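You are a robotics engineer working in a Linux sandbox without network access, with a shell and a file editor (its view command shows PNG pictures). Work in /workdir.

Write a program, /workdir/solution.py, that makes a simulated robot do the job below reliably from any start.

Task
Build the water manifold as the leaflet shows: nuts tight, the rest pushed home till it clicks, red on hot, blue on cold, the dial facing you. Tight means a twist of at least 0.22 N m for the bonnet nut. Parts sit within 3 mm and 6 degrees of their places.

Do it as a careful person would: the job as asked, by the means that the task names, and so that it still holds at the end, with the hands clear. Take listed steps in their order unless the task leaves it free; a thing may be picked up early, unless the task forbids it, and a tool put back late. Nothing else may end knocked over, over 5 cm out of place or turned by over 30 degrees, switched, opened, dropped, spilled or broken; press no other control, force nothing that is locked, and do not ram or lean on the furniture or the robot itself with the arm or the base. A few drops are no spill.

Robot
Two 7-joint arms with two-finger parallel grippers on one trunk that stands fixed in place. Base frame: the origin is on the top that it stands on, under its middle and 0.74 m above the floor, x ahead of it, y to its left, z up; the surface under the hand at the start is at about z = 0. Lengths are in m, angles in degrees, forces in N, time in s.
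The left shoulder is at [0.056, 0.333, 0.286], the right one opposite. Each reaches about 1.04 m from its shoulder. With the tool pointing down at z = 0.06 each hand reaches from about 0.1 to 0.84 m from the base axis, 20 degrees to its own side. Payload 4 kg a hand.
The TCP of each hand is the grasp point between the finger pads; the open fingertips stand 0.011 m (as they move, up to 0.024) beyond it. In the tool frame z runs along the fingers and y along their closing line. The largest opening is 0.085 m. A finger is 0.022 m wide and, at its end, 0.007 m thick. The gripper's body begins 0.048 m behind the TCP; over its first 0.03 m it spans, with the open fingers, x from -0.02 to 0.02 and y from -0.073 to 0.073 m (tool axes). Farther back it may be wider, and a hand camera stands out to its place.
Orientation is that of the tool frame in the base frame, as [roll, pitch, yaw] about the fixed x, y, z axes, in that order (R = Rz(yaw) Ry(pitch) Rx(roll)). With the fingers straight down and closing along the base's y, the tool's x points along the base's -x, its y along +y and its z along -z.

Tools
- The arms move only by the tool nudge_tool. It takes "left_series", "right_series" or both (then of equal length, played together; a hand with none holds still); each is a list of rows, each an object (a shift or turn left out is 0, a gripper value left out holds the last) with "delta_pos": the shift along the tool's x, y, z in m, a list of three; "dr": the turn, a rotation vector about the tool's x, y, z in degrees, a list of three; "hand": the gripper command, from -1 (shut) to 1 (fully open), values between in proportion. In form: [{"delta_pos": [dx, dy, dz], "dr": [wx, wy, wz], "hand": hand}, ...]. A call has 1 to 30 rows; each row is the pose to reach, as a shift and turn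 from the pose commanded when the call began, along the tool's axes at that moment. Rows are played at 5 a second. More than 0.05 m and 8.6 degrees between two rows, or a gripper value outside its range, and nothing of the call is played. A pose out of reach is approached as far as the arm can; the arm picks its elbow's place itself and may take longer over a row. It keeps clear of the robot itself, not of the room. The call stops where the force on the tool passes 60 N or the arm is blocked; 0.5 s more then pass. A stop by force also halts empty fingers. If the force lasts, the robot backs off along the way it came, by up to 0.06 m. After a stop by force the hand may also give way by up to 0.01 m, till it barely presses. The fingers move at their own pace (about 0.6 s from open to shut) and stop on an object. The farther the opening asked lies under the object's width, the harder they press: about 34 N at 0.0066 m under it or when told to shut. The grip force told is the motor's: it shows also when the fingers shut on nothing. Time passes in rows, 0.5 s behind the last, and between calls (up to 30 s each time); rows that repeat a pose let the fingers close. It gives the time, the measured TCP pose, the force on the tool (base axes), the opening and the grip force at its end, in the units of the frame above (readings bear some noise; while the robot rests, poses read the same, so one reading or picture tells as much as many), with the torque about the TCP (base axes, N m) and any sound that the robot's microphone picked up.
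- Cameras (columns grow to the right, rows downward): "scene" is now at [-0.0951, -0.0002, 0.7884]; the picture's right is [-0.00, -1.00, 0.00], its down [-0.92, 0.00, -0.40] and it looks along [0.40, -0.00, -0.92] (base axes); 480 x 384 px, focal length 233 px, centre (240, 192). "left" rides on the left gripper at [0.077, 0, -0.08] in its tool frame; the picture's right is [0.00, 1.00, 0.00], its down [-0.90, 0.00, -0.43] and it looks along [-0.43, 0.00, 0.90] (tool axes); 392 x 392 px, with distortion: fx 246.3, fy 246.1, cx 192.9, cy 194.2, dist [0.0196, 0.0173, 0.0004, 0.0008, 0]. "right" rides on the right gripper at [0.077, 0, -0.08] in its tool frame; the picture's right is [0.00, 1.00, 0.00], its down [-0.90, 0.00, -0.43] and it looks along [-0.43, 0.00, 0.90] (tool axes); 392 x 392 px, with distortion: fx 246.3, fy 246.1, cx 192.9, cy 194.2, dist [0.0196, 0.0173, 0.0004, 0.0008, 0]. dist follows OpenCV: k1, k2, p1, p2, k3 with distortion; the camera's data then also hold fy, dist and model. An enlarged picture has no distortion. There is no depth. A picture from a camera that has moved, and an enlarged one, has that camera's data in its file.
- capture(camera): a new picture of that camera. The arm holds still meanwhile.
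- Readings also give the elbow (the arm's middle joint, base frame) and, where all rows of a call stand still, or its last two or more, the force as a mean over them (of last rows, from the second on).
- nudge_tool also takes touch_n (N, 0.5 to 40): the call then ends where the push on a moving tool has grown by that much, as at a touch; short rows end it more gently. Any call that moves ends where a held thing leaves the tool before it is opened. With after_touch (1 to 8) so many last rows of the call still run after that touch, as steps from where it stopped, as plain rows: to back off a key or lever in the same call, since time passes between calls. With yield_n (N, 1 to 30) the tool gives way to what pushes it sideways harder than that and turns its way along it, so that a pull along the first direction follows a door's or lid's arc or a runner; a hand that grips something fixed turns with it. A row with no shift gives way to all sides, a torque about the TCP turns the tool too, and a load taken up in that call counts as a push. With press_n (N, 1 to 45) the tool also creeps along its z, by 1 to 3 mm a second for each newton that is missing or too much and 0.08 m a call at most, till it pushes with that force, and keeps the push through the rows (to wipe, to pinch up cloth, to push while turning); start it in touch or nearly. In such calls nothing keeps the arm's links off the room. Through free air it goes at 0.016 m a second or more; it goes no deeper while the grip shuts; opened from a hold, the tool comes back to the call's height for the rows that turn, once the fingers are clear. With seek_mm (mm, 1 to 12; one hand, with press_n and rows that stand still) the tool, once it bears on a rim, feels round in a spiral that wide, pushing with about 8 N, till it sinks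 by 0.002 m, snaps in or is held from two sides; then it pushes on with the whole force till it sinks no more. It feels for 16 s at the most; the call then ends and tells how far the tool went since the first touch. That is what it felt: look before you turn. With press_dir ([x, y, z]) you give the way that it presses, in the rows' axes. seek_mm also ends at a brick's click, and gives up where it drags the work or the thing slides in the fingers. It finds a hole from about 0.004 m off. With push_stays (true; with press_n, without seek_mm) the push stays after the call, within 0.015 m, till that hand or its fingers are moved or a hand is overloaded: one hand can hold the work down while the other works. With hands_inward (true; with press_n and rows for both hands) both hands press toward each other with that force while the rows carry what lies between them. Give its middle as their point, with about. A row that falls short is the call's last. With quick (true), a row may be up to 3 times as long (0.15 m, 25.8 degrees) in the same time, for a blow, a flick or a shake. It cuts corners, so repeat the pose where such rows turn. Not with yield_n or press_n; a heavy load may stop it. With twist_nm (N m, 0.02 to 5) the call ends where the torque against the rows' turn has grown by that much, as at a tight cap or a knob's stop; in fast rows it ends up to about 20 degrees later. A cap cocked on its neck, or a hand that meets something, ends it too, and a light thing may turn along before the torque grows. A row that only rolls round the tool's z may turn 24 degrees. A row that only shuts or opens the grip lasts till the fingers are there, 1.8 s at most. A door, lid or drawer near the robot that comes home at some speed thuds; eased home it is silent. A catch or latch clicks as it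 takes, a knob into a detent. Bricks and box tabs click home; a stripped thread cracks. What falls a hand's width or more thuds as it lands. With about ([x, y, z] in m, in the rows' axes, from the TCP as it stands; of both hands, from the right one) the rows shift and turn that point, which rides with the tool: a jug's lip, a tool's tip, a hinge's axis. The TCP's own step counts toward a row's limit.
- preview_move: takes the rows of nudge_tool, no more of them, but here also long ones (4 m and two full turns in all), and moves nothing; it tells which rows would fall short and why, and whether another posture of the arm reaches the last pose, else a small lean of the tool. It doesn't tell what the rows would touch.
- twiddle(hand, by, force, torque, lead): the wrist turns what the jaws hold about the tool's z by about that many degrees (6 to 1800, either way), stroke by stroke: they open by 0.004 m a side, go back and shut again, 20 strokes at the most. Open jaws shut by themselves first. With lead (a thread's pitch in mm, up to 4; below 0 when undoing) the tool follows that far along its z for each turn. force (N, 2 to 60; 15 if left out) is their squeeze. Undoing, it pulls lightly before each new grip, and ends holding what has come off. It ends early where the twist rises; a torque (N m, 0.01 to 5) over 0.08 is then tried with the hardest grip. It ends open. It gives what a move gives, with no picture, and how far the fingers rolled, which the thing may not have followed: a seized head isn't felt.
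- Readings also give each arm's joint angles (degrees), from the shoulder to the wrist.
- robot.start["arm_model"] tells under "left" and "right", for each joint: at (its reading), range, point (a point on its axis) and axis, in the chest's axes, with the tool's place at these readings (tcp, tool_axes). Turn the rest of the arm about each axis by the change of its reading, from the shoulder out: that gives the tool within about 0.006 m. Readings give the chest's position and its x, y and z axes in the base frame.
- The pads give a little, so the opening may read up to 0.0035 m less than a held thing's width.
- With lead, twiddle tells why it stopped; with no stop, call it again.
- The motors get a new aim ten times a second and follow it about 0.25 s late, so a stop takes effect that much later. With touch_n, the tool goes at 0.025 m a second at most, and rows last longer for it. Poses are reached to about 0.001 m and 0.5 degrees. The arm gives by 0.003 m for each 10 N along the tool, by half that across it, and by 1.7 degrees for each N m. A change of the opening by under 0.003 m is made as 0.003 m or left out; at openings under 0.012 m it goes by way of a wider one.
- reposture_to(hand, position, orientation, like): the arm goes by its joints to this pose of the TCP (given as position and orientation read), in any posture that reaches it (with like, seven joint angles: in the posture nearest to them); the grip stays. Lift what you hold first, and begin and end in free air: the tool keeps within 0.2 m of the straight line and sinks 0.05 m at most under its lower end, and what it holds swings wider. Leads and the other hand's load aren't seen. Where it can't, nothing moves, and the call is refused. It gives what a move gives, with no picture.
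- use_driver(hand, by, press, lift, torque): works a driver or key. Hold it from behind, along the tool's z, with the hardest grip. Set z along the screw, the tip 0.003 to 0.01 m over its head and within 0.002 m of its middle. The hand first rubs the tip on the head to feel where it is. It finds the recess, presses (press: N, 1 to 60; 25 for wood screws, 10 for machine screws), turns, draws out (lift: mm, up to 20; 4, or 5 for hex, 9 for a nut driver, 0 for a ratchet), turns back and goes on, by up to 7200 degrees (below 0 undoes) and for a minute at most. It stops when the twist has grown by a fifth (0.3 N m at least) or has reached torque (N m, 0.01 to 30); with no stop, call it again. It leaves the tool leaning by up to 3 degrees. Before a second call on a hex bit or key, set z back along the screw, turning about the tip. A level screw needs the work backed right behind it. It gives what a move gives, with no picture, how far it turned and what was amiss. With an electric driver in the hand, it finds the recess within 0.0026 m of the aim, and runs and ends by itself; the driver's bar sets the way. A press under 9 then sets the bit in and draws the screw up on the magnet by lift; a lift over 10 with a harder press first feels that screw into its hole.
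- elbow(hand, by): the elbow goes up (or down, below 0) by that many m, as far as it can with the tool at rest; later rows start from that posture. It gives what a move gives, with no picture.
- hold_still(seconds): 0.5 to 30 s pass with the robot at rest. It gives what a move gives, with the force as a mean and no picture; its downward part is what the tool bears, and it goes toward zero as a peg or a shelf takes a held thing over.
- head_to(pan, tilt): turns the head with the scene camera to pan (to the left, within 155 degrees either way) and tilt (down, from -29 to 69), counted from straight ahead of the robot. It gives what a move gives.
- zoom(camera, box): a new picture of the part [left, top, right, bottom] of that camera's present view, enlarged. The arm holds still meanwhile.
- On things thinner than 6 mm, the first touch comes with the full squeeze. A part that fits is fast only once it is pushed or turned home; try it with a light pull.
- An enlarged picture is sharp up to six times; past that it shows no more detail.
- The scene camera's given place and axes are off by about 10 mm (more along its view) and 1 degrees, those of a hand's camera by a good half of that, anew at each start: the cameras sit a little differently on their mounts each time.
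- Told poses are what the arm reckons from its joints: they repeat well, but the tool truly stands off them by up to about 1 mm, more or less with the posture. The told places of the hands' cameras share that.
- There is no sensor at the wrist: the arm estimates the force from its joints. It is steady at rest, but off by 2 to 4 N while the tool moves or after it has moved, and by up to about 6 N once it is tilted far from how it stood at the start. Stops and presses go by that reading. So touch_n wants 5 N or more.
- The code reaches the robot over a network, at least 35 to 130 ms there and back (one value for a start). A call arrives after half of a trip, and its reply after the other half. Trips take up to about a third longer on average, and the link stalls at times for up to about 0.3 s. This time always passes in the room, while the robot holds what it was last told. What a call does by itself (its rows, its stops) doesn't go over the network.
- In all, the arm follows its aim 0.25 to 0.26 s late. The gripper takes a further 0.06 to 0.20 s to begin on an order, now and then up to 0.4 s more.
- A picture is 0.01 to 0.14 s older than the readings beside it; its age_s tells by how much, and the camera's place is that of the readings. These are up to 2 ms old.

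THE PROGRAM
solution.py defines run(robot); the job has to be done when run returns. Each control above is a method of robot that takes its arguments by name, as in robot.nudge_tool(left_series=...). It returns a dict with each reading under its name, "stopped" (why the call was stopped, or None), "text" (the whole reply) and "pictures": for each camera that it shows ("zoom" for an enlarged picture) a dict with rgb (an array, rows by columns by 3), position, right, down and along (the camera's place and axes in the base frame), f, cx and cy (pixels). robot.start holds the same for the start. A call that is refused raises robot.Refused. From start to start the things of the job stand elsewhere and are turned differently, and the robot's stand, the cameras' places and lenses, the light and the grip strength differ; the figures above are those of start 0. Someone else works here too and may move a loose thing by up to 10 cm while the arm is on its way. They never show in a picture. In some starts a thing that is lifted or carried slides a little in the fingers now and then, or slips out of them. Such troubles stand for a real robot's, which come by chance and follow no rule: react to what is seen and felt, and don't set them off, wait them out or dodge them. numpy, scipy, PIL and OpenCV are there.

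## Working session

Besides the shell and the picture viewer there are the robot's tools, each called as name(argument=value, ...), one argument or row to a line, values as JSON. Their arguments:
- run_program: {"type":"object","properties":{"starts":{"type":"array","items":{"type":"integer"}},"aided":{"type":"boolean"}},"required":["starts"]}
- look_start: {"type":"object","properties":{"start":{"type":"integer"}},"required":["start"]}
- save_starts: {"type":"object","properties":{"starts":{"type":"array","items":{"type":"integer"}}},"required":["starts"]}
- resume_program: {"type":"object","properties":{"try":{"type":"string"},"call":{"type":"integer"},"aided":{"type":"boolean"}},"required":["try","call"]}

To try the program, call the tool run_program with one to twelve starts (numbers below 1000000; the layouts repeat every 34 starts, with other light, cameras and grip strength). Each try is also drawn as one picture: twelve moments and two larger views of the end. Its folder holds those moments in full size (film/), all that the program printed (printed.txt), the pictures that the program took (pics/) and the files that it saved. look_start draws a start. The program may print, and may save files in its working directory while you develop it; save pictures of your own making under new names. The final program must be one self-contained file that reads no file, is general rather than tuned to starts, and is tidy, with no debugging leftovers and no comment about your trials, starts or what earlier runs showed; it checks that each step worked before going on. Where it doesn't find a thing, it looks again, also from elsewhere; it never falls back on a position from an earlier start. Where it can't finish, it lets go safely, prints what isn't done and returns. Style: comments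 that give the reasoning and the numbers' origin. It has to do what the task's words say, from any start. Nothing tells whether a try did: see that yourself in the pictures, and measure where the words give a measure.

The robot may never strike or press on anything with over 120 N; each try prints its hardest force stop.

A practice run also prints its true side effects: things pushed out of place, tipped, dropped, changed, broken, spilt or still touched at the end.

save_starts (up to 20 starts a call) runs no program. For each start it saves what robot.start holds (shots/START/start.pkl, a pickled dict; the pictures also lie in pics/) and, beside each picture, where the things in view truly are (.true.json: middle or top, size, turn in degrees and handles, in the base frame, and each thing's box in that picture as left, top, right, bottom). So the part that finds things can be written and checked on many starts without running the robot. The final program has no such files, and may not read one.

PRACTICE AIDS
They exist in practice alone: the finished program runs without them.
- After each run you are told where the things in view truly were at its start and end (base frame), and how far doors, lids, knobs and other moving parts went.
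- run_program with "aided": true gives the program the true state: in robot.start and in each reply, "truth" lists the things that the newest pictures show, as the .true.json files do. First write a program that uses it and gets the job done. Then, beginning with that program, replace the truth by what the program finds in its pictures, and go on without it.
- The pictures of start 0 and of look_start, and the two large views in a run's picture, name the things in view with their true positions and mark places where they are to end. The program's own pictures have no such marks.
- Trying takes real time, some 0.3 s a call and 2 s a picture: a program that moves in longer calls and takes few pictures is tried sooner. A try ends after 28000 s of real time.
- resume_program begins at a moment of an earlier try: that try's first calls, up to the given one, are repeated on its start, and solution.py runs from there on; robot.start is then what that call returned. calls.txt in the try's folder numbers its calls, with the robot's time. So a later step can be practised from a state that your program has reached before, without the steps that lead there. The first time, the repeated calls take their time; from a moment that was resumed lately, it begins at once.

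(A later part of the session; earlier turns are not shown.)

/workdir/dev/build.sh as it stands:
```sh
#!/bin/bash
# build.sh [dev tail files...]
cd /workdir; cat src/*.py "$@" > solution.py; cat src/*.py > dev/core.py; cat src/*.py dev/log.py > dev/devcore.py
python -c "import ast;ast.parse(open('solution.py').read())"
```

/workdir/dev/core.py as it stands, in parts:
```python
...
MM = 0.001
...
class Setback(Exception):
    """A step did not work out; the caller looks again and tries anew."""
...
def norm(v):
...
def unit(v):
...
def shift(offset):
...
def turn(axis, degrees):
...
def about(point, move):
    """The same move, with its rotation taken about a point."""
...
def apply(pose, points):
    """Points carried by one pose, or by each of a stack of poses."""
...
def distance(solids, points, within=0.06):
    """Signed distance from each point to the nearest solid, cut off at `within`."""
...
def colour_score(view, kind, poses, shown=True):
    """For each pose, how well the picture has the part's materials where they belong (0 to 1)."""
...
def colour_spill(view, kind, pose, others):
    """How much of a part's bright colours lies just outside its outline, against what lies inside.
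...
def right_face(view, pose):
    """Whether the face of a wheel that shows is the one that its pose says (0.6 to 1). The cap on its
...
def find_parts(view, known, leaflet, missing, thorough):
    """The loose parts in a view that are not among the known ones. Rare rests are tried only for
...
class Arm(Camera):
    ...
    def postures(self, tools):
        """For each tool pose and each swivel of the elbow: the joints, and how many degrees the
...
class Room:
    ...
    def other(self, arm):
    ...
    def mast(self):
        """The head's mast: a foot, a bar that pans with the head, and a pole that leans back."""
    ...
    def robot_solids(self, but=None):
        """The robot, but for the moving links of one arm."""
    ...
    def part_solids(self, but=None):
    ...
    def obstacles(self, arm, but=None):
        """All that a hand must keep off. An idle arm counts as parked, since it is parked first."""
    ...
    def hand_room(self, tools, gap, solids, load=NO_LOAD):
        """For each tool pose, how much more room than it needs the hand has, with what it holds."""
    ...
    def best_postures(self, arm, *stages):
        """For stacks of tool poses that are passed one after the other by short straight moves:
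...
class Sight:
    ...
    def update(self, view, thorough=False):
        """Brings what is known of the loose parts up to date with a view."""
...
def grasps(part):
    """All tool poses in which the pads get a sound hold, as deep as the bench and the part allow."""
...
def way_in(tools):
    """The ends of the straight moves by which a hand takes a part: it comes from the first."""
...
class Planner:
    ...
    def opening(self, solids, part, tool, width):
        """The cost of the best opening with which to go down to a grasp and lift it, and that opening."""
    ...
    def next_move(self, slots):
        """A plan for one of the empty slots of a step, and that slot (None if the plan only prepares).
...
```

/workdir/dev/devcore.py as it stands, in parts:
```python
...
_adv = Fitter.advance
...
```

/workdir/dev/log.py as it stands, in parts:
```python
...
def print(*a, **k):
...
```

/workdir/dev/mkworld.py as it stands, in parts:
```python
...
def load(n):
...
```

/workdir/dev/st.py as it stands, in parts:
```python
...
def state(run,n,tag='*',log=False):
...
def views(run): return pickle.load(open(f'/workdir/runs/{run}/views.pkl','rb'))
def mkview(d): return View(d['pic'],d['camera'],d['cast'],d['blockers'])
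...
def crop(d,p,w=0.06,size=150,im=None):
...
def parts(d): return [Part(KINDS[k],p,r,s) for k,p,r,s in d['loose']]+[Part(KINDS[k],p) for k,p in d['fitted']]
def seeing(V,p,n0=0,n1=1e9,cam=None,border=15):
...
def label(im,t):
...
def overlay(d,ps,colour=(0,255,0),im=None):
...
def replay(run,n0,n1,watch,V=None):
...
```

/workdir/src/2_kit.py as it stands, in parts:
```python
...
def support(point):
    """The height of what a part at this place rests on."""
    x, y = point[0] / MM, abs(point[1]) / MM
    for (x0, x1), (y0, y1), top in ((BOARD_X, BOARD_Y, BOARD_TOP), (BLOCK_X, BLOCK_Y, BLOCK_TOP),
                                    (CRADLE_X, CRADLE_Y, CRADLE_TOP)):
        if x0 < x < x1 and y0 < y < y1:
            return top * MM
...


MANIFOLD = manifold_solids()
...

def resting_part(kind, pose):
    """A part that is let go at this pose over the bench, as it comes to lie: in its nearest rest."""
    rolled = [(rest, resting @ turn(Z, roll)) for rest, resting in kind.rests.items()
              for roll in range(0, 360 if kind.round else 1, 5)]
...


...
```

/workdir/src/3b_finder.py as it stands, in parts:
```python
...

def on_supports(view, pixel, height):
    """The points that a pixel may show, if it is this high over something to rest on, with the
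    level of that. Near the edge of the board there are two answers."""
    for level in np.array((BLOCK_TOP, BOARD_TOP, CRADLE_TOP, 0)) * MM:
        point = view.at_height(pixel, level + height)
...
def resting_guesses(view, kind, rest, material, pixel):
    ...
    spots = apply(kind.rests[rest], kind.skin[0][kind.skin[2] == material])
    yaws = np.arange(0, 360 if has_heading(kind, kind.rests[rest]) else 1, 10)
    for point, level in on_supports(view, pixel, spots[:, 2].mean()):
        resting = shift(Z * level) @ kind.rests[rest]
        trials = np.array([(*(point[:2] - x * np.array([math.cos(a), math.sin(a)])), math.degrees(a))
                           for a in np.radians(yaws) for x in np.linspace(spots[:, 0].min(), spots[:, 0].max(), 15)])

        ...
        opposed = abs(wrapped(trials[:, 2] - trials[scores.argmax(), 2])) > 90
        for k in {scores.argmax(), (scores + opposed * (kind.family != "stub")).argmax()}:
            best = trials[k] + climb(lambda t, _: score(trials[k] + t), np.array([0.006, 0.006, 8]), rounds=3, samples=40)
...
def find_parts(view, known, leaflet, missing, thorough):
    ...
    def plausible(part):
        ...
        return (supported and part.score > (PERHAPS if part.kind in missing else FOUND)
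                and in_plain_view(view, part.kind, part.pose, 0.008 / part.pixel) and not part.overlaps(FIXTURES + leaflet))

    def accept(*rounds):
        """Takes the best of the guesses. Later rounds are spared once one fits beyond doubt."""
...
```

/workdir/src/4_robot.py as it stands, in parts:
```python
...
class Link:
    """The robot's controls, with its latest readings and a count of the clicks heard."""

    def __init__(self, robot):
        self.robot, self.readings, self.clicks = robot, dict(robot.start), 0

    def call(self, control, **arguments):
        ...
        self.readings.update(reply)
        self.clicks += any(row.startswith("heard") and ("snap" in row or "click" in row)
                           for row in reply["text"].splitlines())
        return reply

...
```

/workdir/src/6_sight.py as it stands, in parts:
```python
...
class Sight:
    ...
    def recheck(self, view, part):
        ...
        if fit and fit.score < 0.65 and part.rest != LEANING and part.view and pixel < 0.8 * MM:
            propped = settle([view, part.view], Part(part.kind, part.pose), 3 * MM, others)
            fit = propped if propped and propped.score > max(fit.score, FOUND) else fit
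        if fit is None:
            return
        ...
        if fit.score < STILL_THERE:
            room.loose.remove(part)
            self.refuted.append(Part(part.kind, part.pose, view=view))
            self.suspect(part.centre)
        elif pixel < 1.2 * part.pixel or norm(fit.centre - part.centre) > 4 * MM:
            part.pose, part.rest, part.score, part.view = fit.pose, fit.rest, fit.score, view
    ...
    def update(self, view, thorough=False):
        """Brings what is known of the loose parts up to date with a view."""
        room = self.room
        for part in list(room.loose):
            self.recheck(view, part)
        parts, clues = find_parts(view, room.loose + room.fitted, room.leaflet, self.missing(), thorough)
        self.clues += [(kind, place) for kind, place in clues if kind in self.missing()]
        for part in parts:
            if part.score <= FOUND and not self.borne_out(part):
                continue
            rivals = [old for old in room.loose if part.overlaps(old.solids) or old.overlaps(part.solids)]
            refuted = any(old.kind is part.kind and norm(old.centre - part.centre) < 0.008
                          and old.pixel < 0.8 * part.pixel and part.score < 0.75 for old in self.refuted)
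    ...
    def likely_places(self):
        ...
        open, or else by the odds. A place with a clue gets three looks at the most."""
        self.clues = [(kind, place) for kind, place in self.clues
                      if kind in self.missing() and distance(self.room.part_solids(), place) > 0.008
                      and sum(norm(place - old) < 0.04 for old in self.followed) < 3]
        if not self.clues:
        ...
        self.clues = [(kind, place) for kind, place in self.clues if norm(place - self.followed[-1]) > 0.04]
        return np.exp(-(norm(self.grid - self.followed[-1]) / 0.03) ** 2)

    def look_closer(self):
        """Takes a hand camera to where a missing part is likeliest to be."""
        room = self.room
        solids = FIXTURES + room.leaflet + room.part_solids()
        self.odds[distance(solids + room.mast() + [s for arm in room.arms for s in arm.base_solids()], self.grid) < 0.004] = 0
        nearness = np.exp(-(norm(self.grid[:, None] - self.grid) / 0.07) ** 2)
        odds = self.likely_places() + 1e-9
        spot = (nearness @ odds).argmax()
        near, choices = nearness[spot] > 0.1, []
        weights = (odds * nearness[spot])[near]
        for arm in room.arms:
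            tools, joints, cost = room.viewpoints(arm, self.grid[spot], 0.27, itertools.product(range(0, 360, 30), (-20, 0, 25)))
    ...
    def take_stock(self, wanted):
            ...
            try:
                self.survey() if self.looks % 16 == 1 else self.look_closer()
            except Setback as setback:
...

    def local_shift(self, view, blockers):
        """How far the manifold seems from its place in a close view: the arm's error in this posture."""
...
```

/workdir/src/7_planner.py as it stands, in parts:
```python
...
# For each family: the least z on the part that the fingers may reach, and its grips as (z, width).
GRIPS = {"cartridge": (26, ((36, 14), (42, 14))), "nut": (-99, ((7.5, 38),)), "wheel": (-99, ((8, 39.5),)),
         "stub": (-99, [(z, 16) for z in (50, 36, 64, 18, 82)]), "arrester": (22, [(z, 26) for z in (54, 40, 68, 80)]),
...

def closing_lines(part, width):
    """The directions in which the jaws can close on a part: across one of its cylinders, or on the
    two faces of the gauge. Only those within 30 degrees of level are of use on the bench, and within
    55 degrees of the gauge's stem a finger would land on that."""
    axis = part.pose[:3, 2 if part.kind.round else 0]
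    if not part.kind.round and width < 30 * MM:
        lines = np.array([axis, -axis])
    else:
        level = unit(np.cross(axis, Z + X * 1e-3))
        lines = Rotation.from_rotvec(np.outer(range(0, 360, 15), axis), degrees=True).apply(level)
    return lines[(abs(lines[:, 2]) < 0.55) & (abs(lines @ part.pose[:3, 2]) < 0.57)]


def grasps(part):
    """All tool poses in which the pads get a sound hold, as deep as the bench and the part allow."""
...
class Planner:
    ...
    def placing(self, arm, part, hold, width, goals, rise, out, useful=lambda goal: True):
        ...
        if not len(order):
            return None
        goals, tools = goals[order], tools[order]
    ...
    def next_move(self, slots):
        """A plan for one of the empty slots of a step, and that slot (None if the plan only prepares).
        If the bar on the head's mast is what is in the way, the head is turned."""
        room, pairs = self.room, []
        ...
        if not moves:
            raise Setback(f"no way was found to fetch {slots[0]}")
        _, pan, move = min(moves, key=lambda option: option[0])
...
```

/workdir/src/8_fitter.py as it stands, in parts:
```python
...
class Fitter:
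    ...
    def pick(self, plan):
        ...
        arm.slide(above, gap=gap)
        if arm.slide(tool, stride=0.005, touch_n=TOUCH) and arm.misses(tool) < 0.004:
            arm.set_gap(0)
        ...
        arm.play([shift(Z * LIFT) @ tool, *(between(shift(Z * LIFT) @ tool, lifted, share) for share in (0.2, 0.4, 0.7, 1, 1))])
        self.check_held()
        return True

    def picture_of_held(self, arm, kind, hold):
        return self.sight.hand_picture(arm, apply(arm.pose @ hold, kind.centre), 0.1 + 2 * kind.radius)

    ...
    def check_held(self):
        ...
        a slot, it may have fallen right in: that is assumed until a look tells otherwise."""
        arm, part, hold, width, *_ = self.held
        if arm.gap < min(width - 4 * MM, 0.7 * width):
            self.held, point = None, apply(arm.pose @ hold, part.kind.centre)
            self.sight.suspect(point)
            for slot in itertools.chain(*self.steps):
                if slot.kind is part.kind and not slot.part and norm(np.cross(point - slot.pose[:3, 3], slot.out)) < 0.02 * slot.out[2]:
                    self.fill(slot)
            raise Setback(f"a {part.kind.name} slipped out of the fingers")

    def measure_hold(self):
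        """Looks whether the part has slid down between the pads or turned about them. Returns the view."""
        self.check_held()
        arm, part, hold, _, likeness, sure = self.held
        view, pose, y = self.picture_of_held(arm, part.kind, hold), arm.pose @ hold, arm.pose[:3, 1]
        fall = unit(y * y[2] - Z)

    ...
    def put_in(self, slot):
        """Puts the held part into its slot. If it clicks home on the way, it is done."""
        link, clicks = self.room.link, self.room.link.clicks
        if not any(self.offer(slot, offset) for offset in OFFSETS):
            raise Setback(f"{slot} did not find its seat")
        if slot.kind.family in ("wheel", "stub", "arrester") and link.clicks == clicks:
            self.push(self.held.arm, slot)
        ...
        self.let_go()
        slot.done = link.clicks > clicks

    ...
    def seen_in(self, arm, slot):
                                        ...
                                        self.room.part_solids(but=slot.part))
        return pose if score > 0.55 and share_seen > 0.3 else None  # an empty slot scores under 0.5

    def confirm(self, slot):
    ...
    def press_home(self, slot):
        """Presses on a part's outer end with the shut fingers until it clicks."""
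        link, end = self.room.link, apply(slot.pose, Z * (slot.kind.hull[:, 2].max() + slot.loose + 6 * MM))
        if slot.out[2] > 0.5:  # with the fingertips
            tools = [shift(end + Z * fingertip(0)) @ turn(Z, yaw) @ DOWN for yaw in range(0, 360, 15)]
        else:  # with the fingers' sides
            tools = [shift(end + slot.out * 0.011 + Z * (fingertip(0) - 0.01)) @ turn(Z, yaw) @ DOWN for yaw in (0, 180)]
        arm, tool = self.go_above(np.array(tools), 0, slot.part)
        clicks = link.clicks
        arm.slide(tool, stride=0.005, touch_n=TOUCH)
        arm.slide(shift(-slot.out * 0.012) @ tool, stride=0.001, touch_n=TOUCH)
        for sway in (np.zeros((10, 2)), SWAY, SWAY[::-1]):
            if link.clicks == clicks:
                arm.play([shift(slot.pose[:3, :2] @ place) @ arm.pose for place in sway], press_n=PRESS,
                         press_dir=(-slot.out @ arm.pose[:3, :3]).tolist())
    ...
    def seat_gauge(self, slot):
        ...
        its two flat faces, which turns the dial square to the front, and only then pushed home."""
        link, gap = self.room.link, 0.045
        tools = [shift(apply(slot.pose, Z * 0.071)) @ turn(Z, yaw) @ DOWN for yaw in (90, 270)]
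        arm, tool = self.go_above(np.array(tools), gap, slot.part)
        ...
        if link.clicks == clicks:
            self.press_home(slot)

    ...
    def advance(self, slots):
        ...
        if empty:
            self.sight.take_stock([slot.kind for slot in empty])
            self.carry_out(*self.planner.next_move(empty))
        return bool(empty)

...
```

```bash
cd /workdir && python - <<'E'
import sys; sys.path.insert(0,'dev'); from ed import *
# propped fit
sub('3b_finder.py','''def on_supports(view, pixel, height):''','''def settle_propped(views, part, others):
    """The best fit to two views of a part that the second one took to be resting, but which may be
    propped up on one side. Each guess is tipped, and raised along the second view's line of sight."""
    side, sight, fits = unit(np.cross(part.pose[:3, 2], Z + X * 1e-3)), views[1].eye - part.centre, []
    for axis, lean in [(side, 0), *itertools.product((side, np.cross(Z, side)), (-40, -20, 20, 40))]:
        pose = about(part.centre, turn(axis, lean)) @ part.pose
        rise = part.level - apply(pose, part.kind.hull)[:, 2].min()
        fits.append(settle(views, Part(part.kind, shift(sight * rise / sight[2]) @ pose), 3 * MM, others))
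    return max((fit for fit in fits if fit and not fit.overlaps(FIXTURES + BENCH)), key=lambda fit: fit.score, default=None)


def on_supports(view, pixel, height):''')
sub('6_sight.py','''            propped = settle([view, part.view], Part(part.kind, part.pose), 3 * MM, others)
            fit = propped if propped and propped.score > max(fit.score, FOUND) else fit
''','''            propped = settle_propped([view, part.view], part, others)
            fit = propped if propped and propped.score > max(fit.score + 0.03, 0.6) else fit
''')
# rivals
sub('2_kit.py','''

def resting_part(kind, pose):''','''
    def clashes(self, other):
        return self.overlaps(other.solids) or other.overlaps(self.solids)


def resting_part(kind, pose):''')
sub('3b_finder.py','''and not part.overlaps(FIXTURES + leaflet))
''','''and not part.overlaps(FIXTURES + leaflet)
                and not any(other.score > part.score and other.clashes(part) for other in known + found))
''')
sub('6_sight.py','''            rivals = [old for old in room.loose if part.overlaps(old.solids) or old.overlaps(part.solids)]
''','''            rivals = [old for old in room.loose if old.clashes(part)]
''')
E
dev/build.sh dev/log.py; dev/py <<'E'
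F=replay('030_start112',689,752,np.array([-0.1954,0.2399,0.015]))
V=views('030_start103')
F=replay('030_start103',72,110,np.array([0.05,0.168,0.04]),V)
F=replay('030_start103',146,214,np.array([-0.035,0.0438,0.041]),V)
print(D_(F.planner.next_move(F.steps[0][1:2])))
F=replay('030_start103',1108,1152,np.array([0.0346,-0.1133,0.066]),V)
print(D_(F.planner.next_move([s for s in F.steps[4] if not s.part])))
E
```

```text
692 survey ['<blue pipe stub leaning [-185.8049  238.6415   18.6608] s0.69>'] ['blue valve wheel']
75 survey ['<bonnet nut upright [ 71.4407 191.6911   7.5   ] s0.90>', '<valve cartridge upright [ 47.1987 168.7035  44.    ] s0.63>'] ['bonnet nut']
76 survey ['<bonnet nut upright [ 71.4407 191.6911   7.5   ] s0.90>', '<valve cartridge upright [ 47.0982 168.8068  44.    ] s0.62>'] ['bonnet nut']
83 look_closer ['<bonnet nut upright [ 71.4407 191.6911   7.5   ] s0.90>', '<valve cartridge upright [ 47.0982 168.8068  44.    ] s0.62>'] []
149 survey ['<valve cartridge lying [-29.6014  41.7639  28.    ] s0.69>'] []
150 survey ['<valve cartridge lying [-28.9502  41.8168  28.    ] s0.69>'] []
189 look_closer ['<valve cartridge lying [-31.72    43.7971  28.    ] s0.51>'] []
214 still_there ['<valve cartridge lying [-36.4028  45.0338  28.    ] s0.63>'] []
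(Plan(0.0 left <valve cartridge upright [ 48.1401 167.907   44.    ] s0.58> w14 tilt 0/0), <cartridge@68>)
1112 survey ['<hammer arrester upright [  34.9618 -113.0847   66.    ] s0.63>'] ['red valve wheel']
1113 survey ['<hammer arrester upright [  34.814  -112.9569   66.    ] s0.62>'] ['red valve wheel']
1120 look_closer ['<hammer arrester upright [  33.2802 -114.4084   66.    ] s0.56>'] ['red valve wheel']
1133 look_closer ['<hammer arrester upright [  36.3818 -113.0786   66.    ] s0.62>'] ['red valve wheel']
1139 look_closer ['<hammer arrester upright [  39.5462 -115.9424   66.    ] s0.45>'] ['red valve wheel']
1141 look_closer ['<hammer arrester upright [  34.6988 -112.7285   66.    ] s0.45>'] ['red valve wheel']
1143 look_closer ['<hammer arrester upright [  34.4701 -113.4567   66.    ] s0.48>'] ['red valve wheel']
1149 look_closer ['<hammer arrester upright [  36.3817 -109.9845   66.    ] s0.55>'] ['red valve wheel']
1151 look_closer ['<hammer arrester upright [  36.6652 -114.02     66.    ] s0.59>'] ['red valve wheel']
(Plan(0.4 right <hammer arrester upright [  36.6652 -114.02     66.    ] s0.59> w26 tilt 15/15), <arrester@-200>)
```

```bash
cd /workdir && python - <<'E'
import sys; sys.path.insert(0,'dev'); from ed import *
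# click flag
sub('4_robot.py','with its latest readings and a count of the clicks heard."""','with its latest readings and whether a click has been heard."""')
sub('4_robot.py','self.robot, self.readings, self.clicks = robot, dict(robot.start), 0','self.robot, self.readings, self.clicked = robot, dict(robot.start), False')
sub('4_robot.py','''        self.clicks += any(row.startswith("heard") and ("snap" in row or "click" in row)
                           for row in reply["text"].splitlines())
''','''        self.clicked |= bool(re.search(r"^heard.*(snap|click)", reply["text"], re.MULTILINE))
''')
sub('8_fitter.py','''        room.loose.remove(part)
        self.held = self.hold_at_rest(plan)
''','''        room.loose.remove(part)
        room.link.clicked = False  # parts are made fast one at a time, so the next click is this one's
        self.held = self.hold_at_rest(plan)
''')
sub('8_fitter.py','''        link, clicks = self.room.link, self.room.link.clicks
        if not any(''','''        if not any(''')
sub('8_fitter.py','"arrester") and link.clicks == clicks:','"arrester") and not self.room.link.clicked:')
sub('8_fitter.py','slot.done = link.clicks > clicks','slot.done = self.room.link.clicked')
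sub('8_fitter.py','''        link, end = self.room.link, apply(slot.pose, Z * (slot.kind.hull[:, 2].max() + slot.loose + 6 * MM))
''','''        link, end = self.room.link, apply(slot.pose, Z * (slot.kind.hull[:, 2].max() + slot.loose + 6 * MM))
        if link.clicked:
            return
''')
sub('8_fitter.py','''        clicks = link.clicks
        arm.slide(tool, stride=0.005, touch_n=TOUCH)''','''        arm.slide(tool, stride=0.005, touch_n=TOUCH)''')
sub('8_fitter.py','''            if link.clicks == clicks:
                arm.play(''','''            if not link.clicked:
                arm.play(''')
sub('8_fitter.py','''        if link.clicks == clicks:
            raise Setback(f"{slot} did not click")''','''        if not link.clicked:
            raise Setback(f"{slot} did not click")''')
sub('8_fitter.py','''        link, gap = self.room.link, 0.045
''','''        gap = 0.045
''')
sub('8_fitter.py','''        clicks = link.clicks
        if arm.slide(tool''','''        if arm.slide(tool''')
sub('8_fitter.py','''        if link.clicks == clicks:
            self.press_home(slot)''','''        self.press_home(slot)''')
# thin end
cut('8_fitter.py','''        arm, part, hold, width, *_ = self.held
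        if arm.gap < min(''','''    def measure_hold''','''        arm, part, hold, width, *_ = self.held
        if arm.gap > min(width - 4 * MM, 0.7 * width):
            return
        if arm.gap > 3 * MM:  # it has sunk by about a pad's length, and the fingers have caught a thinner end
            self.held = self.held._replace(hold=shift(-arm.pose[2, :3] * 0.015) @ hold, width=arm.gap, sure=False)
            return
        self.held, point = None, apply(arm.pose @ hold, part.kind.centre)
        self.sight.suspect(point)
        for slot in itertools.chain(*self.steps):
            aside = norm(np.cross(point - slot.pose[:3, 3], slot.out))
            if slot.kind is part.kind and not slot.part and slot.out[2] > 0.5 and aside < 0.02:
                self.fill(slot)
        raise Setback(f"a {part.kind.name} slipped out of the fingers")

''')
sub('8_fitter.py','''            self.check_held()
            spots = self.planner.free_spots(self.held.part, self.held.arm.pose[:3, 3])
''','''            self.check_held()
            arm = self.held.arm
            arm.slide(shift(Z * 0.02) @ arm.pose, stride=0.005, touch_n=20)  # it may have sunk into a socket
            spots = self.planner.free_spots(self.held.part, arm.pose[:3, 3])
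''')
sub('8_fitter.py','''        return pose if score > 0.55 and share_seen > 0.3 else None  # an empty slot scores under 0.5
''','''        # An empty slot scores under 0.5, and a cartridge that stands on the rim up to 0.6.
        return pose if score > (0.55 if slot.loose else 0.65) and share_seen > 0.3 else None
''')
sub('8_fitter.py','''            self.sight.take_stock([slot.kind for slot in empty])
            self.carry_out(*self.planner.next_move(empty))
''','''            kinds = [slot.kind for slot in empty]
            self.sight.take_stock(kinds)
            move = self.planner.next_move(empty)
            if not move:
                self.sight.look_again(kinds)
                raise Setback(f"no way was found to fetch {empty[0]}")
            self.carry_out(*move)
''')
sub('7_planner.py','''            raise Setback(f"no way was found to fetch {slots[0]}")''','''            return None''')
sub('7_planner.py','''        If the bar on the head's mast is what is in the way, the head is turned."""''','''        If the bar on the head's mast is what is in the way, the head is turned. None if nothing helps."""''')
# looks
sub('6_sight.py','''        return np.exp(-(norm(self.grid - self.followed[-1]) / 0.03) ** 2)

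    def look_closer(self):
        """Takes a hand camera to where a missing part is likeliest to be."""''','''        return self.around(self.followed[-1])

    def around(self, point):
        return np.exp(-(norm((self.grid - point)[:, :2]) / 0.03) ** 2)

    def look_closer(self, odds):
        """Takes a hand camera, from a side picked partly by chance, to where the odds are best."""''')
sub('6_sight.py','''        self.odds[distance(solids + room.mast() + [s for arm in room.arms for s in arm.base_solids()], self.grid) < 0.004] = 0
''','')
sub('6_sight.py','''        odds = self.likely_places() + 1e-9
        spot = (nearness @ odds).argmax()
        near, choices = nearness[spot] > 0.1, []
        weights = (odds * nearness[spot])[near]
''','''        spot = (nearness @ odds).argmax()
        near, choices = nearness[spot] > 0.1, []
        weights = (odds * nearness[spot])[near] + 1e-9
''')
sub('6_sight.py','''        self.clues = [(kind, place) for kind, place in self.clues
                      if kind in self.missing() and distance(self.room.part_solids(), place) > 0.008
''','''        room = self.room
        solids = FIXTURES + room.leaflet + room.part_solids() + room.robot_solids()
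        self.odds[distance(solids, self.grid) < 0.004] = 0
        self.clues = [(kind, place) for kind, place in self.clues
                      if kind in self.missing() and distance(room.part_solids(), place) > 0.008
''')
sub('6_sight.py','else self.look_closer()','else self.look_closer(self.likely_places())')
sub('6_sight.py','''    def local_shift(''','''    def look_again(self, kinds):
        """Where there seems to be no way to take a part, it may not lie as it seemed to."""
        for part in [part for part in self.room.loose if part.kind in kinds]:
            self.look_closer(self.around(part.centre))

    def local_shift(''')
# neck as support
sub('2_kit.py','''    x, y = point[0] / MM, abs(point[1]) / MM
''','''    x, y = point[0] / MM, abs(point[1]) / MM
    if any(math.hypot(x, y - valve) < 15 for valve, _ in VALVES):
        return NECK_TOP * MM
''')
sub('3b_finder.py','np.array((BLOCK_TOP, BOARD_TOP, CRADLE_TOP, 0))','np.array((NECK_TOP, BLOCK_TOP, BOARD_TOP, CRADLE_TOP, 0))')
# face grips
sub('7_planner.py','''"nut": (-99, ((7.5, 38),)), "wheel": (-99, ((8, 39.5),)),''','''"nut": (-99, ((7.5, 38), (7.5, 15))), "wheel": (-99, ((8, 39.5), (9.5, 19))),''')
cut('7_planner.py','def closing_lines','def grasps','''def closing_lines(part, width):
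    """The directions in which the jaws can close on a part: across one of its cylinders, or on the
    two faces of a disc. Only those within 30 degrees of level are of use on the bench, and within
    55 degrees of the gauge's stem a finger would land on that."""
    axis = part.pose[:3, 2 if part.kind.round else 0]
    if part.kind.family in ("nut", "wheel", "gauge") and width < 30 * MM:
        lines = np.array([axis, -axis])
    else:
        level = unit(np.cross(axis, Z + X * 1e-3))
        lines = Rotation.from_rotvec(np.outer(range(0, 360, 15), axis), degrees=True).apply(level)
    return lines[(abs(lines[:, 2]) < 0.55) & (part.kind.round | (abs(lines @ part.pose[:3, 2]) < 0.57))]


''')
E
grep -n "clicks" src/*.py dev/log.py dev/stress.py; dev/build.sh dev/log.py; ls runs/030_start117 | grep state_03; dev/py <<'E'
import time
F=state('030_start117',358); F.room.link.clicked=False
print([D_(q) for q in F.room.loose if 'wheel' in q.kind.name])
t=time.time(); m=F.planner.next_move([s for s in F.steps[2] if not s.part]); print(D_(m),time.time()-t)
E
```

```text
src/8_fitter.py:200:        """Puts the held part into its slot. If it clicks home on the way, it is done."""
src/8_fitter.py:247:        """Presses on a part's outer end with the shut fingers until it clicks."""
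state_0308_adv.pk
state_0316_adv.pk
state_0333_adv.pk
state_0341_adv.pk
state_0355_adv.pk
state_0355_fail.pk
state_0358_adv.pk
state_0358_fail.pk
state_0370_adv.pk
state_0370_fail.pk
state_0387_adv.pk
state_0387_fail.pk
['<blue valve wheel lying [ 291.5644 -593.4875   19.7   ] s0.69>']
None 0.24140143394470215
```

```bash
cd /workdir && dev/py <<'E'
F=state('030_start117',358); room=F.room
part=[q for q in F.room.loose if 'wheel' in q.kind.name][0]; print(part.pose.round(2))
G=list(grasps(part)); T=np.array([g.tool for g in G]); print(len(G),collections.Counter(round(g.width*1000) for g in G))
arm=room.arms[1]
j,c=room.best_postures(arm,*way_in(T))
_,m=arm.postures(T)
sol=room.obstacles(arm,but=part)
for g,cc,mm in zip(G,c,m):
    if mm.max()>0: print(round(g.width*1000),g.tool[:3,2].round(2),g.tool[:3,1].round(2),f'{cc:.1f} margin {mm.max():.0f} room {room.hand_room(g.tool[None],g.width+0.005,sol)[0]*1000:.0f}',F.planner.opening(sol,part,g.tool,g.width))
E
```

```text
[[-0.    0.53 -0.85  0.3 ]
 [-0.   -0.85 -0.53 -0.59]
 [-1.    0.    0.    0.02]
 [ 0.    0.    0.    1.  ]]
76 Counter({40: 58, 19: 18})
40 [ 0.73  0.46 -0.5 ] [-0.53  0.85  0.  ] inf margin 12 room -1010 (inf, 0)
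40 [ 0.6   0.38 -0.71] [-0.53  0.85  0.  ] inf margin 13 room -165 (inf, 0)
40 [ 0.42  0.27 -0.87] [-0.53  0.85  0.  ] inf margin 11 room -129 (inf, 0)
40 [ 0.22  0.14 -0.97] [-0.53  0.85  0.  ] inf margin 6 room -96 (inf, 0)
40 [ 0.8   0.35 -0.48] [-0.51  0.82 -0.26] inf margin 20 room -1010 (inf, 0)
40 [ 0.7   0.22 -0.68] [-0.51  0.82 -0.26] inf margin 24 room -114 (inf, 0)
40 [ 0.54  0.08 -0.84] [-0.51  0.82 -0.26] inf margin 24 room -87 (inf, 0)
40 [ 0.35 -0.07 -0.93] [-0.51  0.82 -0.26] inf margin 22 room -62 (inf, 0)
40 [ 0.14 -0.22 -0.97] [-0.51  0.82 -0.26] 0.3 margin 17 room -42 (inf, 0)
40 [-0.09 -0.35 -0.93] [-0.51  0.82 -0.26] inf margin 8 room -27 (inf, 0)
40 [ 0.27 -0.42 -0.87] [-0.46  0.73 -0.5 ] 0.0 margin 28 room -14 (inf, 0)
40 [ 0.22  0.14 -0.97] [ 0.53 -0.85 -0.  ] inf margin 6 room -85 (inf, 0)
40 [ 0.42  0.27 -0.87] [ 0.53 -0.85 -0.  ] inf margin 11 room -129 (inf, 0)
40 [ 0.6   0.38 -0.71] [ 0.53 -0.85 -0.  ] inf margin 13 room -165 (inf, 0)
40 [ 0.73  0.46 -0.5 ] [ 0.53 -0.85 -0.  ] inf margin 12 room -193 (inf, 0)
40 [-0.09 -0.35 -0.93] [ 0.51 -0.82  0.26] inf margin 8 room -52 (inf, 0)
40 [ 0.14 -0.22 -0.97] [ 0.51 -0.82  0.26] 0.3 margin 17 room -42 (inf, 0)
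40 [ 0.35 -0.07 -0.93] [ 0.51 -0.82  0.26] inf margin 22 room -56 (inf, 0)
40 [ 0.54  0.08 -0.84] [ 0.51 -0.82  0.26] inf margin 24 room -73 (inf, 0)
40 [ 0.7   0.22 -0.68] [ 0.51 -0.82  0.26] inf margin 24 room -114 (inf, 0)
40 [ 0.8   0.35 -0.48] [ 0.51 -0.82  0.26] inf margin 20 room -158 (inf, 0)
40 [ 0.27 -0.42 -0.87] [ 0.46 -0.73  0.5 ] 0.0 margin 28 room -14 (inf, 0)
19 [ 0.14 -0.22 -0.97] [-0.85 -0.53  0.  ] 0.4 margin 17 room -57 (inf, 0)
19 [ 0.27 -0.42 -0.87] [-0.85 -0.53  0.  ] 0.0 margin 28 room -30 (inf, 0)
19 [ 0.38 -0.6  -0.71] [-0.85 -0.53  0.  ] 0.0 margin 34 room -4 (inf, 0)
19 [ 0.46 -0.73 -0.5 ] [-0.85 -0.53  0.  ] 0.1 margin 36 room -4 (inf, 0)
19 [ 0.46 -0.73 -0.5 ] [ 0.85  0.53 -0.  ] 0.0 margin 38 room -1010 (inf, 0)
19 [ 0.38 -0.6  -0.71] [ 0.85  0.53 -0.  ] 0.0 margin 34 room -4 (inf, 0)
19 [ 0.27 -0.42 -0.87] [ 0.85  0.53 -0.  ] 0.0 margin 28 room -14 (inf, 0)
19 [ 0.14 -0.22 -0.97] [ 0.85  0.53 -0.  ] 0.4 margin 17 room -35 (inf, 0)
```

```bash
cd /workdir && nproc && cat > /tmp/reg.py <<'E'
import sys; sys.path.insert(0,'/workdir/dev'); from st import *
import time
run=sys.argv[1]; V=views(run); devcore.L=lambda *a:0
ns=sorted({int(f.split('state_')[1][:4]) for f in glob.glob(f'/workdir/runs/{run}/state_*_adv.pk')})
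t=time.time(); bad=0;cnt=0
for a,b in zip(ns,ns[1:]):
    ds=[d for d in V['views'] if a<d['n']<=b and d['tag'] in ('survey','look_closer','still_there','pick','put_down','drag')]
    if not ds: continue
    F=state(run,a,'adv'); before={id(q):q.rest for q in F.room.loose}
    for d in ds:
        v=mkview(d); v.pic,v.cast=d['pic'],d['cast']; F.sight.update(v,d['tag']=='look_closer'); cnt+=1
        nxt=[e for e in V['views'] if e['n']>d['n']][0]; ref=parts(nxt)
        for q in F.room.loose:
            if not any(r.kind is q.kind and norm(r.centre-q.centre)<0.003 and r.rest==q.rest for r in ref) and d is ds[0] and nxt['tag']!='hold_at_rest' or (q.rest==LEANING and before.get(id(q))!=LEANING): print(run,d['n'],d['tag'],D_(q)); 
print(run,cnt,'views',round(time.time()-t),'s')
E
ls -d runs/029_* | xargs -n1 basename | OMP_NUM_THREADS=1 OPENBLAS_NUM_THREADS=1 xargs -P4 -n1 python /tmp/reg.py 2>&1 | tail -40
```

```text
2
029_start74 30 views 31 s
029_start71 27 views 34 s
029_start72 25 views 34 s
029_start68 139 look_closer <red valve wheel leaning [-226.619   355.5605   16.7723] s0.64>
029_start68 28 views 41 s
029_start82 23 views 23 s
029_start81 22 views 32 s
029_start83 25 views 34 s
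029_start75 31 views 43 s
029_start84 23 views 20 s
```

```bash
cd /workdir && dev/py <<'E'
V=views('029_start68'); devcore.L=lambda *a:0
p=np.array([-0.2266,0.3555,0.0168]); ims=[]
for d in seeing(V['views'],p,100,260):
    near=[q for q in parts(d) if norm(q.centre-p)<0.03]
    print(d['n'],d['tag'],[D_(q) for q in near])
    ims.append(label(crop(d,p,0.06,200,overlay(d,near)),d['n']))
tiles(ims[:12],6)
E
```

```text
109 still_there ['<red valve wheel upright [-232.8001  350.0056    9.5   ] s0.90>']
113 hold_at_rest []
139 look_closer []
145 still_there ['<red valve wheel leaning [-226.619   355.5605   16.7723] s0.64>']
213 still_there ['<red valve wheel upright [-231.6359  350.5575    9.5   ] s0.91>']
217 hold_at_rest []
```

View /tmp/a.png

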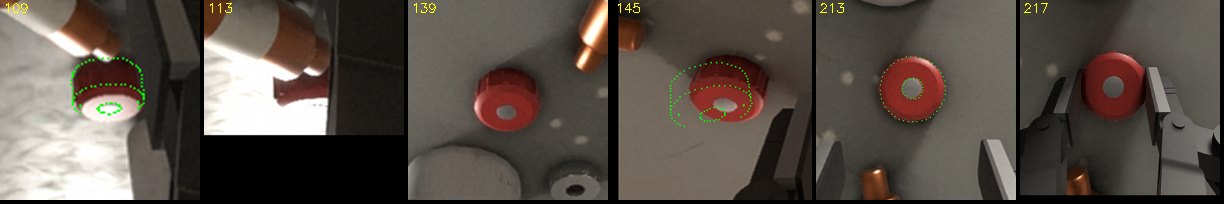

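```bash
cd /workdir && dev/py <<'E'
V=views('029_start68'); devcore.L=lambda *a:0
D={d['n']:d for d in V['views']}; k=KINDS['red valve wheel']
q=[q for q in parts(D[109]) if q.kind is k and norm(q.centre-[-0.2328,0.35,0.01])<0.01][0]
for n in (109,139,145):
    d=D[n]; v=mkview(d); known=[r for r in parts(d) if norm(r.centre-q.centre)>0.02]; others=d['leaflet']+[s for r in known for s in r.solids]
    f=settle([v],q,3*MM,others)
    _,e,sh=fit_edges([v],k,f.pose,freedoms((X,Y),[],0.0001),FIXTURES+others)
    shown=v.shows(apply(f.pose,k.skin[0]),FIXTURES+others+f.solids)
    print(n,D_(f),f'edges {e:.2f} col {colour_score(v,k,f.pose[None],shown)[0]:.2f} spill {colour_spill(v,k,f.pose,MANIFOLD+LABELS+others):.2f} face {right_face(v,f.pose):.2f} steep {unit(v.eye-q.centre)[2]:.2f}')
    print([D_(x) for x in find_parts(v,known,d['leaflet'],[k],True)[0]])
tiles([cv2.resize(D[n]['pic']['rgb'],(400,400)) for n in (109,139,145)],3)
E
```

```text
109 <red valve wheel upright [-233.7341  349.445     9.5   ] s0.39> edges 0.59 col 0.67 spill 0.00 face 0.81 steep 0.43
[]
139 <red valve wheel upright [-231.9532  349.0619    9.5   ] s0.89> edges 0.89 col 0.99 spill 0.00 face 1.00 steep 0.74
['<red valve wheel leaning [-226.619   355.5605   16.7723] s0.64>']
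145 <red valve wheel upright [-231.6341  350.5762    9.5   ] s0.91> edges 0.91 col 1.00 spill 0.00 face 1.00 steep 0.59
['<red valve wheel upright [-231.6359  350.5575    9.5   ] s0.91>']
```

View /tmp/a.png

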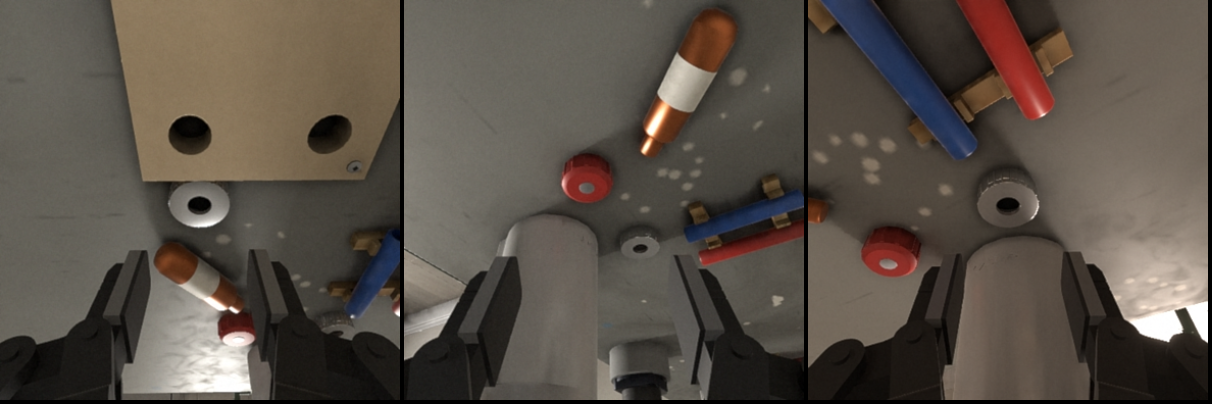

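```bash
cd /workdir && python - <<'E'
import sys; sys.path.insert(0,'dev'); from ed import *
sub('3b_finder.py','''    yaws = np.arange(0, 360 if has_heading(kind, kind.rests[rest]) else 1, 10)
''','''    two_ended = has_heading(kind, kind.rests[rest]) and kind.family != "stub"
''')
sub('3b_finder.py','for a in np.radians(yaws) for x in','for a in np.radians(range(0, 360, 10)) for x in')
sub('3b_finder.py','(scores + opposed * (kind.family != "stub")).argmax()','(scores + opposed * two_ended).argmax()')
E
dev/build.sh dev/log.py; cat dev/evalfind.py | head -50; ls data | head
```

```text
import sys; sys.path.insert(0,"/workdir/dev")
from viz import *
import core, json, glob
from multiprocessing import Pool
def truth_of(n,D):
    T=list(D['truth'])
    for f in glob.glob(f'/workdir/shots/{n%34}/pics/*.true.json'): T+=json.load(open(f))['things']
    B=levelled(D['bench'][0]); out=[]
    for t in T:
        if t['name'] not in KINDS: continue
        c=apply(inverse(B),np.array(t['centre']))
        if not any(o[0]==t['name'] and norm(o[1]-c)<0.01 for o in out): out.append((t['name'],c,t))
    for name,c in pickle.load(open('/workdir/dev/extra.pkl','rb')).get(n%34,[]):
        if not any(o[0]==name and norm(o[1]-c)<0.02 for o in out): out.append((name,c,None))
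    return out
TAGS=('survey','close')
def one(n):
    cv2.setNumThreads(1)
    D=pickle.load(open(f'/workdir/data/{n}.pkl','rb')); T=truth_of(n,D); rec=[]
    p=D['start']['pictures']['scene']; LF=moved(match_leaflet(View(p,inverse(D['head'])@camera_pose(p),colour_cast(p['rgb']),[]))[1],LEAFLET)
    for i,d in enumerate(D['views']):
        bl=d['blockers']
        if d['tag'] not in TAGS: continue
        v=View(d['pic'],d['camera'],d['cast'],bl); t=time.time(); F=find_parts(v,[],LF); t=time.time()-t
        used=set()
        for p in F:
            k=[j for j,o in enumerate(T) if o[0]==p.kind.name and norm((o[1]-p.centre)[:2])<0.009]
            used|=set(k); rec.append(dict(n=n,i=i,tag=d['tag'],what='hit' if k else 'false',name=p.kind.name,rest=p.rest,score=p.score,pose=p.pose,c=p.centre,err=(p.centre-T[k[0]][1]) if k else None,t=t))
        for j,o in enumerate(T):
            if j in used: continue
            pts=o[1]+np.array([(0,0,.005),(.02,0,0),(-.02,0,0),(0,.02,0),(0,-.02,0)])
            if v.shows(pts,MANIFOLD).all() and v.frames(o[1]+np.array([(1,0,0),(-1,0,0),(0,1,0),(0,-1,0),(0,0,.6)])*KINDS[o[0]].radius,4).all() and unit(v.eye-o[1])[2]>0.55: rec.append(dict(n=n,i=i,tag=d['tag'],what='miss',name=o[0],c=o[1],t=t,score=0))
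    return rec
if __name__=='__main__':
    N=[int(a) for a in sys.argv[1:]] or [int(f.split('/')[-1][:-4]) for f in glob.glob('/workdir/data/*.pkl')]
    with Pool(2) as P: R=sum(P.map(one,N),[])
    pickle.dump(R,open('/tmp/rec.pkl','wb'))
    for tag in TAGS:
        print(tag,'time',np.mean([r['t'] for r in R if r['tag']==tag]).round(2))
        for name in KINDS:
            Q=[r for r in R if r['tag']==tag and r['name']==name]; H=[r for r in Q if r['what']=='hit']
            e=np.array([r['err'] for r in H]).reshape(-1,3)*1000
            print(f'  {name:17s} hit {len(H):3d} miss {sum(r["what"]=="miss" for r in Q):3d}','score',np.percentile([r['score'] for r in H] or [0],(5,50)).round(2),'err',np.percentile(norm(e[:,:2]) if len(e) else [0],(50,90,100)).round(1),'false',sorted([round(r['score'],2) for r in Q if r['what']=='false'])[::-1][:8])
0.pkl
1.pkl
10.pkl
12.pkl
14.pkl
15.pkl
16.pkl
2.pkl
4.pkl
5.pkl
```

```bash
cd /workdir && sed -i 's/F=find_parts(v,\[\],LF); t=/F=[q for q in find_parts(v,[],LF,list(KINDS.values()),False)[0] if q.score>FOUND]; t=/' dev/evalfind.py && time OMP_NUM_THREADS=1 OPENBLAS_NUM_THREADS=1 timeout 560 python dev/evalfind.py 0 2 5 7 10 12 2>&1 | tail -22
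```

```text
    result = (True, func(*args, **kwds))
                    ~~~~^^^^^^^^^^^^^^^
    return list(map(*args))
  File "/workdir/dev/evalfind.py", line 19, in one
    D=pickle.load(open(f'/workdir/data/{n}.pkl','rb')); T=truth_of(n,D); rec=[]
                  ~~~~^^^^^^^^^^^^^^^^^^^^^^^^^^^^^^^
FileNotFoundError: [Errno 2] No such file or directory: '/workdir/data/7.pkl'
"""

The above exception was the direct cause of the following exception:

Traceback (most recent call last):
  File "/workdir/dev/evalfind.py", line 36, in <module>
    with Pool(2) as P: R=sum(P.map(one,N),[])
                             ~~~~~^^^^^^^
FileNotFoundError: [Errno 2] No such file or directory: '/workdir/data/7.pkl'
real	2m43.061s
user	4m38.763s
sys	0m1.002s
```

```bash
cd /workdir && ls data; time OMP_NUM_THREADS=1 OPENBLAS_NUM_THREADS=1 timeout 560 python dev/evalfind.py 0 2 5 10 2>&1 | tail -22
```

```text
0.pkl
1.pkl
10.pkl
12.pkl
14.pkl
15.pkl
16.pkl
2.pkl
4.pkl
5.pkl
8.pkl
world0.p
world1.p
world10.p
world12.p
world14.p
world15.p
world16.p
world2.p
world4.p
world5.p
world8.p
survey time 5.38
  valve cartridge   hit  13 miss   1 score [0.66 0.72] err [1.1 1.7 2. ] false []
  bonnet nut        hit  11 miss   0 score [0.81 0.87] err [1.  1.8 1.9] false []
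  red valve wheel   hit   7 miss   0 score [0.91 0.92] err [0.7 1.  1.1] false []
  blue valve wheel  hit   3 miss   1 score [0.88 0.88] err [1.2 1.3 1.3] false []
  red pipe stub     hit  13 miss   0 score [0.91 0.93] err [0.7 1.3 1.5] false []
  blue pipe stub    hit  10 miss   0 score [0.86 0.88] err [0.9 1.2 1.3] false []
  hammer arrester   hit   5 miss   0 score [0.78 0.8 ] err [0.2 1.  1.4] false []
  pressure gauge    hit   3 miss   0 score [0.74 0.75] err [0.2 1.1 1.3] false []
close time 2.75
  valve cartridge   hit  12 miss   3 score [0.63 0.68] err [0.8 1.4 1.8] false []
  bonnet nut        hit  14 miss   0 score [0.65 0.85] err [0.8 2.6 3.3] false []
  red valve wheel   hit   6 miss   0 score [0.85 0.87] err [0.7 1.1 1.4] false []
  blue valve wheel  hit   5 miss   2 score [0.73 0.8 ] err [0.6 1.8 2. ] false []
  red pipe stub     hit   9 miss   0 score [0.67 0.82] err [1.4 3.2 8.4] false []
  blue pipe stub    hit   9 miss   1 score [0.66 0.88] err [1.  1.6 1.8] false [np.float64(0.64)]
  hammer arrester   hit   2 miss   2 score [0.73 0.75] err [1.1 1.2 1.2] false []
  pressure gauge    hit   0 miss   0 score [0. 0.] err [0. 0. 0.] false []
real	2m2.410s
user	3m51.810s
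sys	0m0.778s
```

```bash
cd /workdir && dev/py <<'E'
R=pickle.load(open('/tmp/rec.pkl','rb')); ims=[]
for r in R:
    if r['what']!='hit':
        d=pickle.load(open(f"/workdir/data/{r['n']}.pkl",'rb'))['views'][r['i']]
        ims.append(label(crop(d,r['c'],0.08,200),f"{r['n']} {r['what']} {r['name'][-9:]}"))
tiles(ims,6)
E
```

```text
(no output)
```

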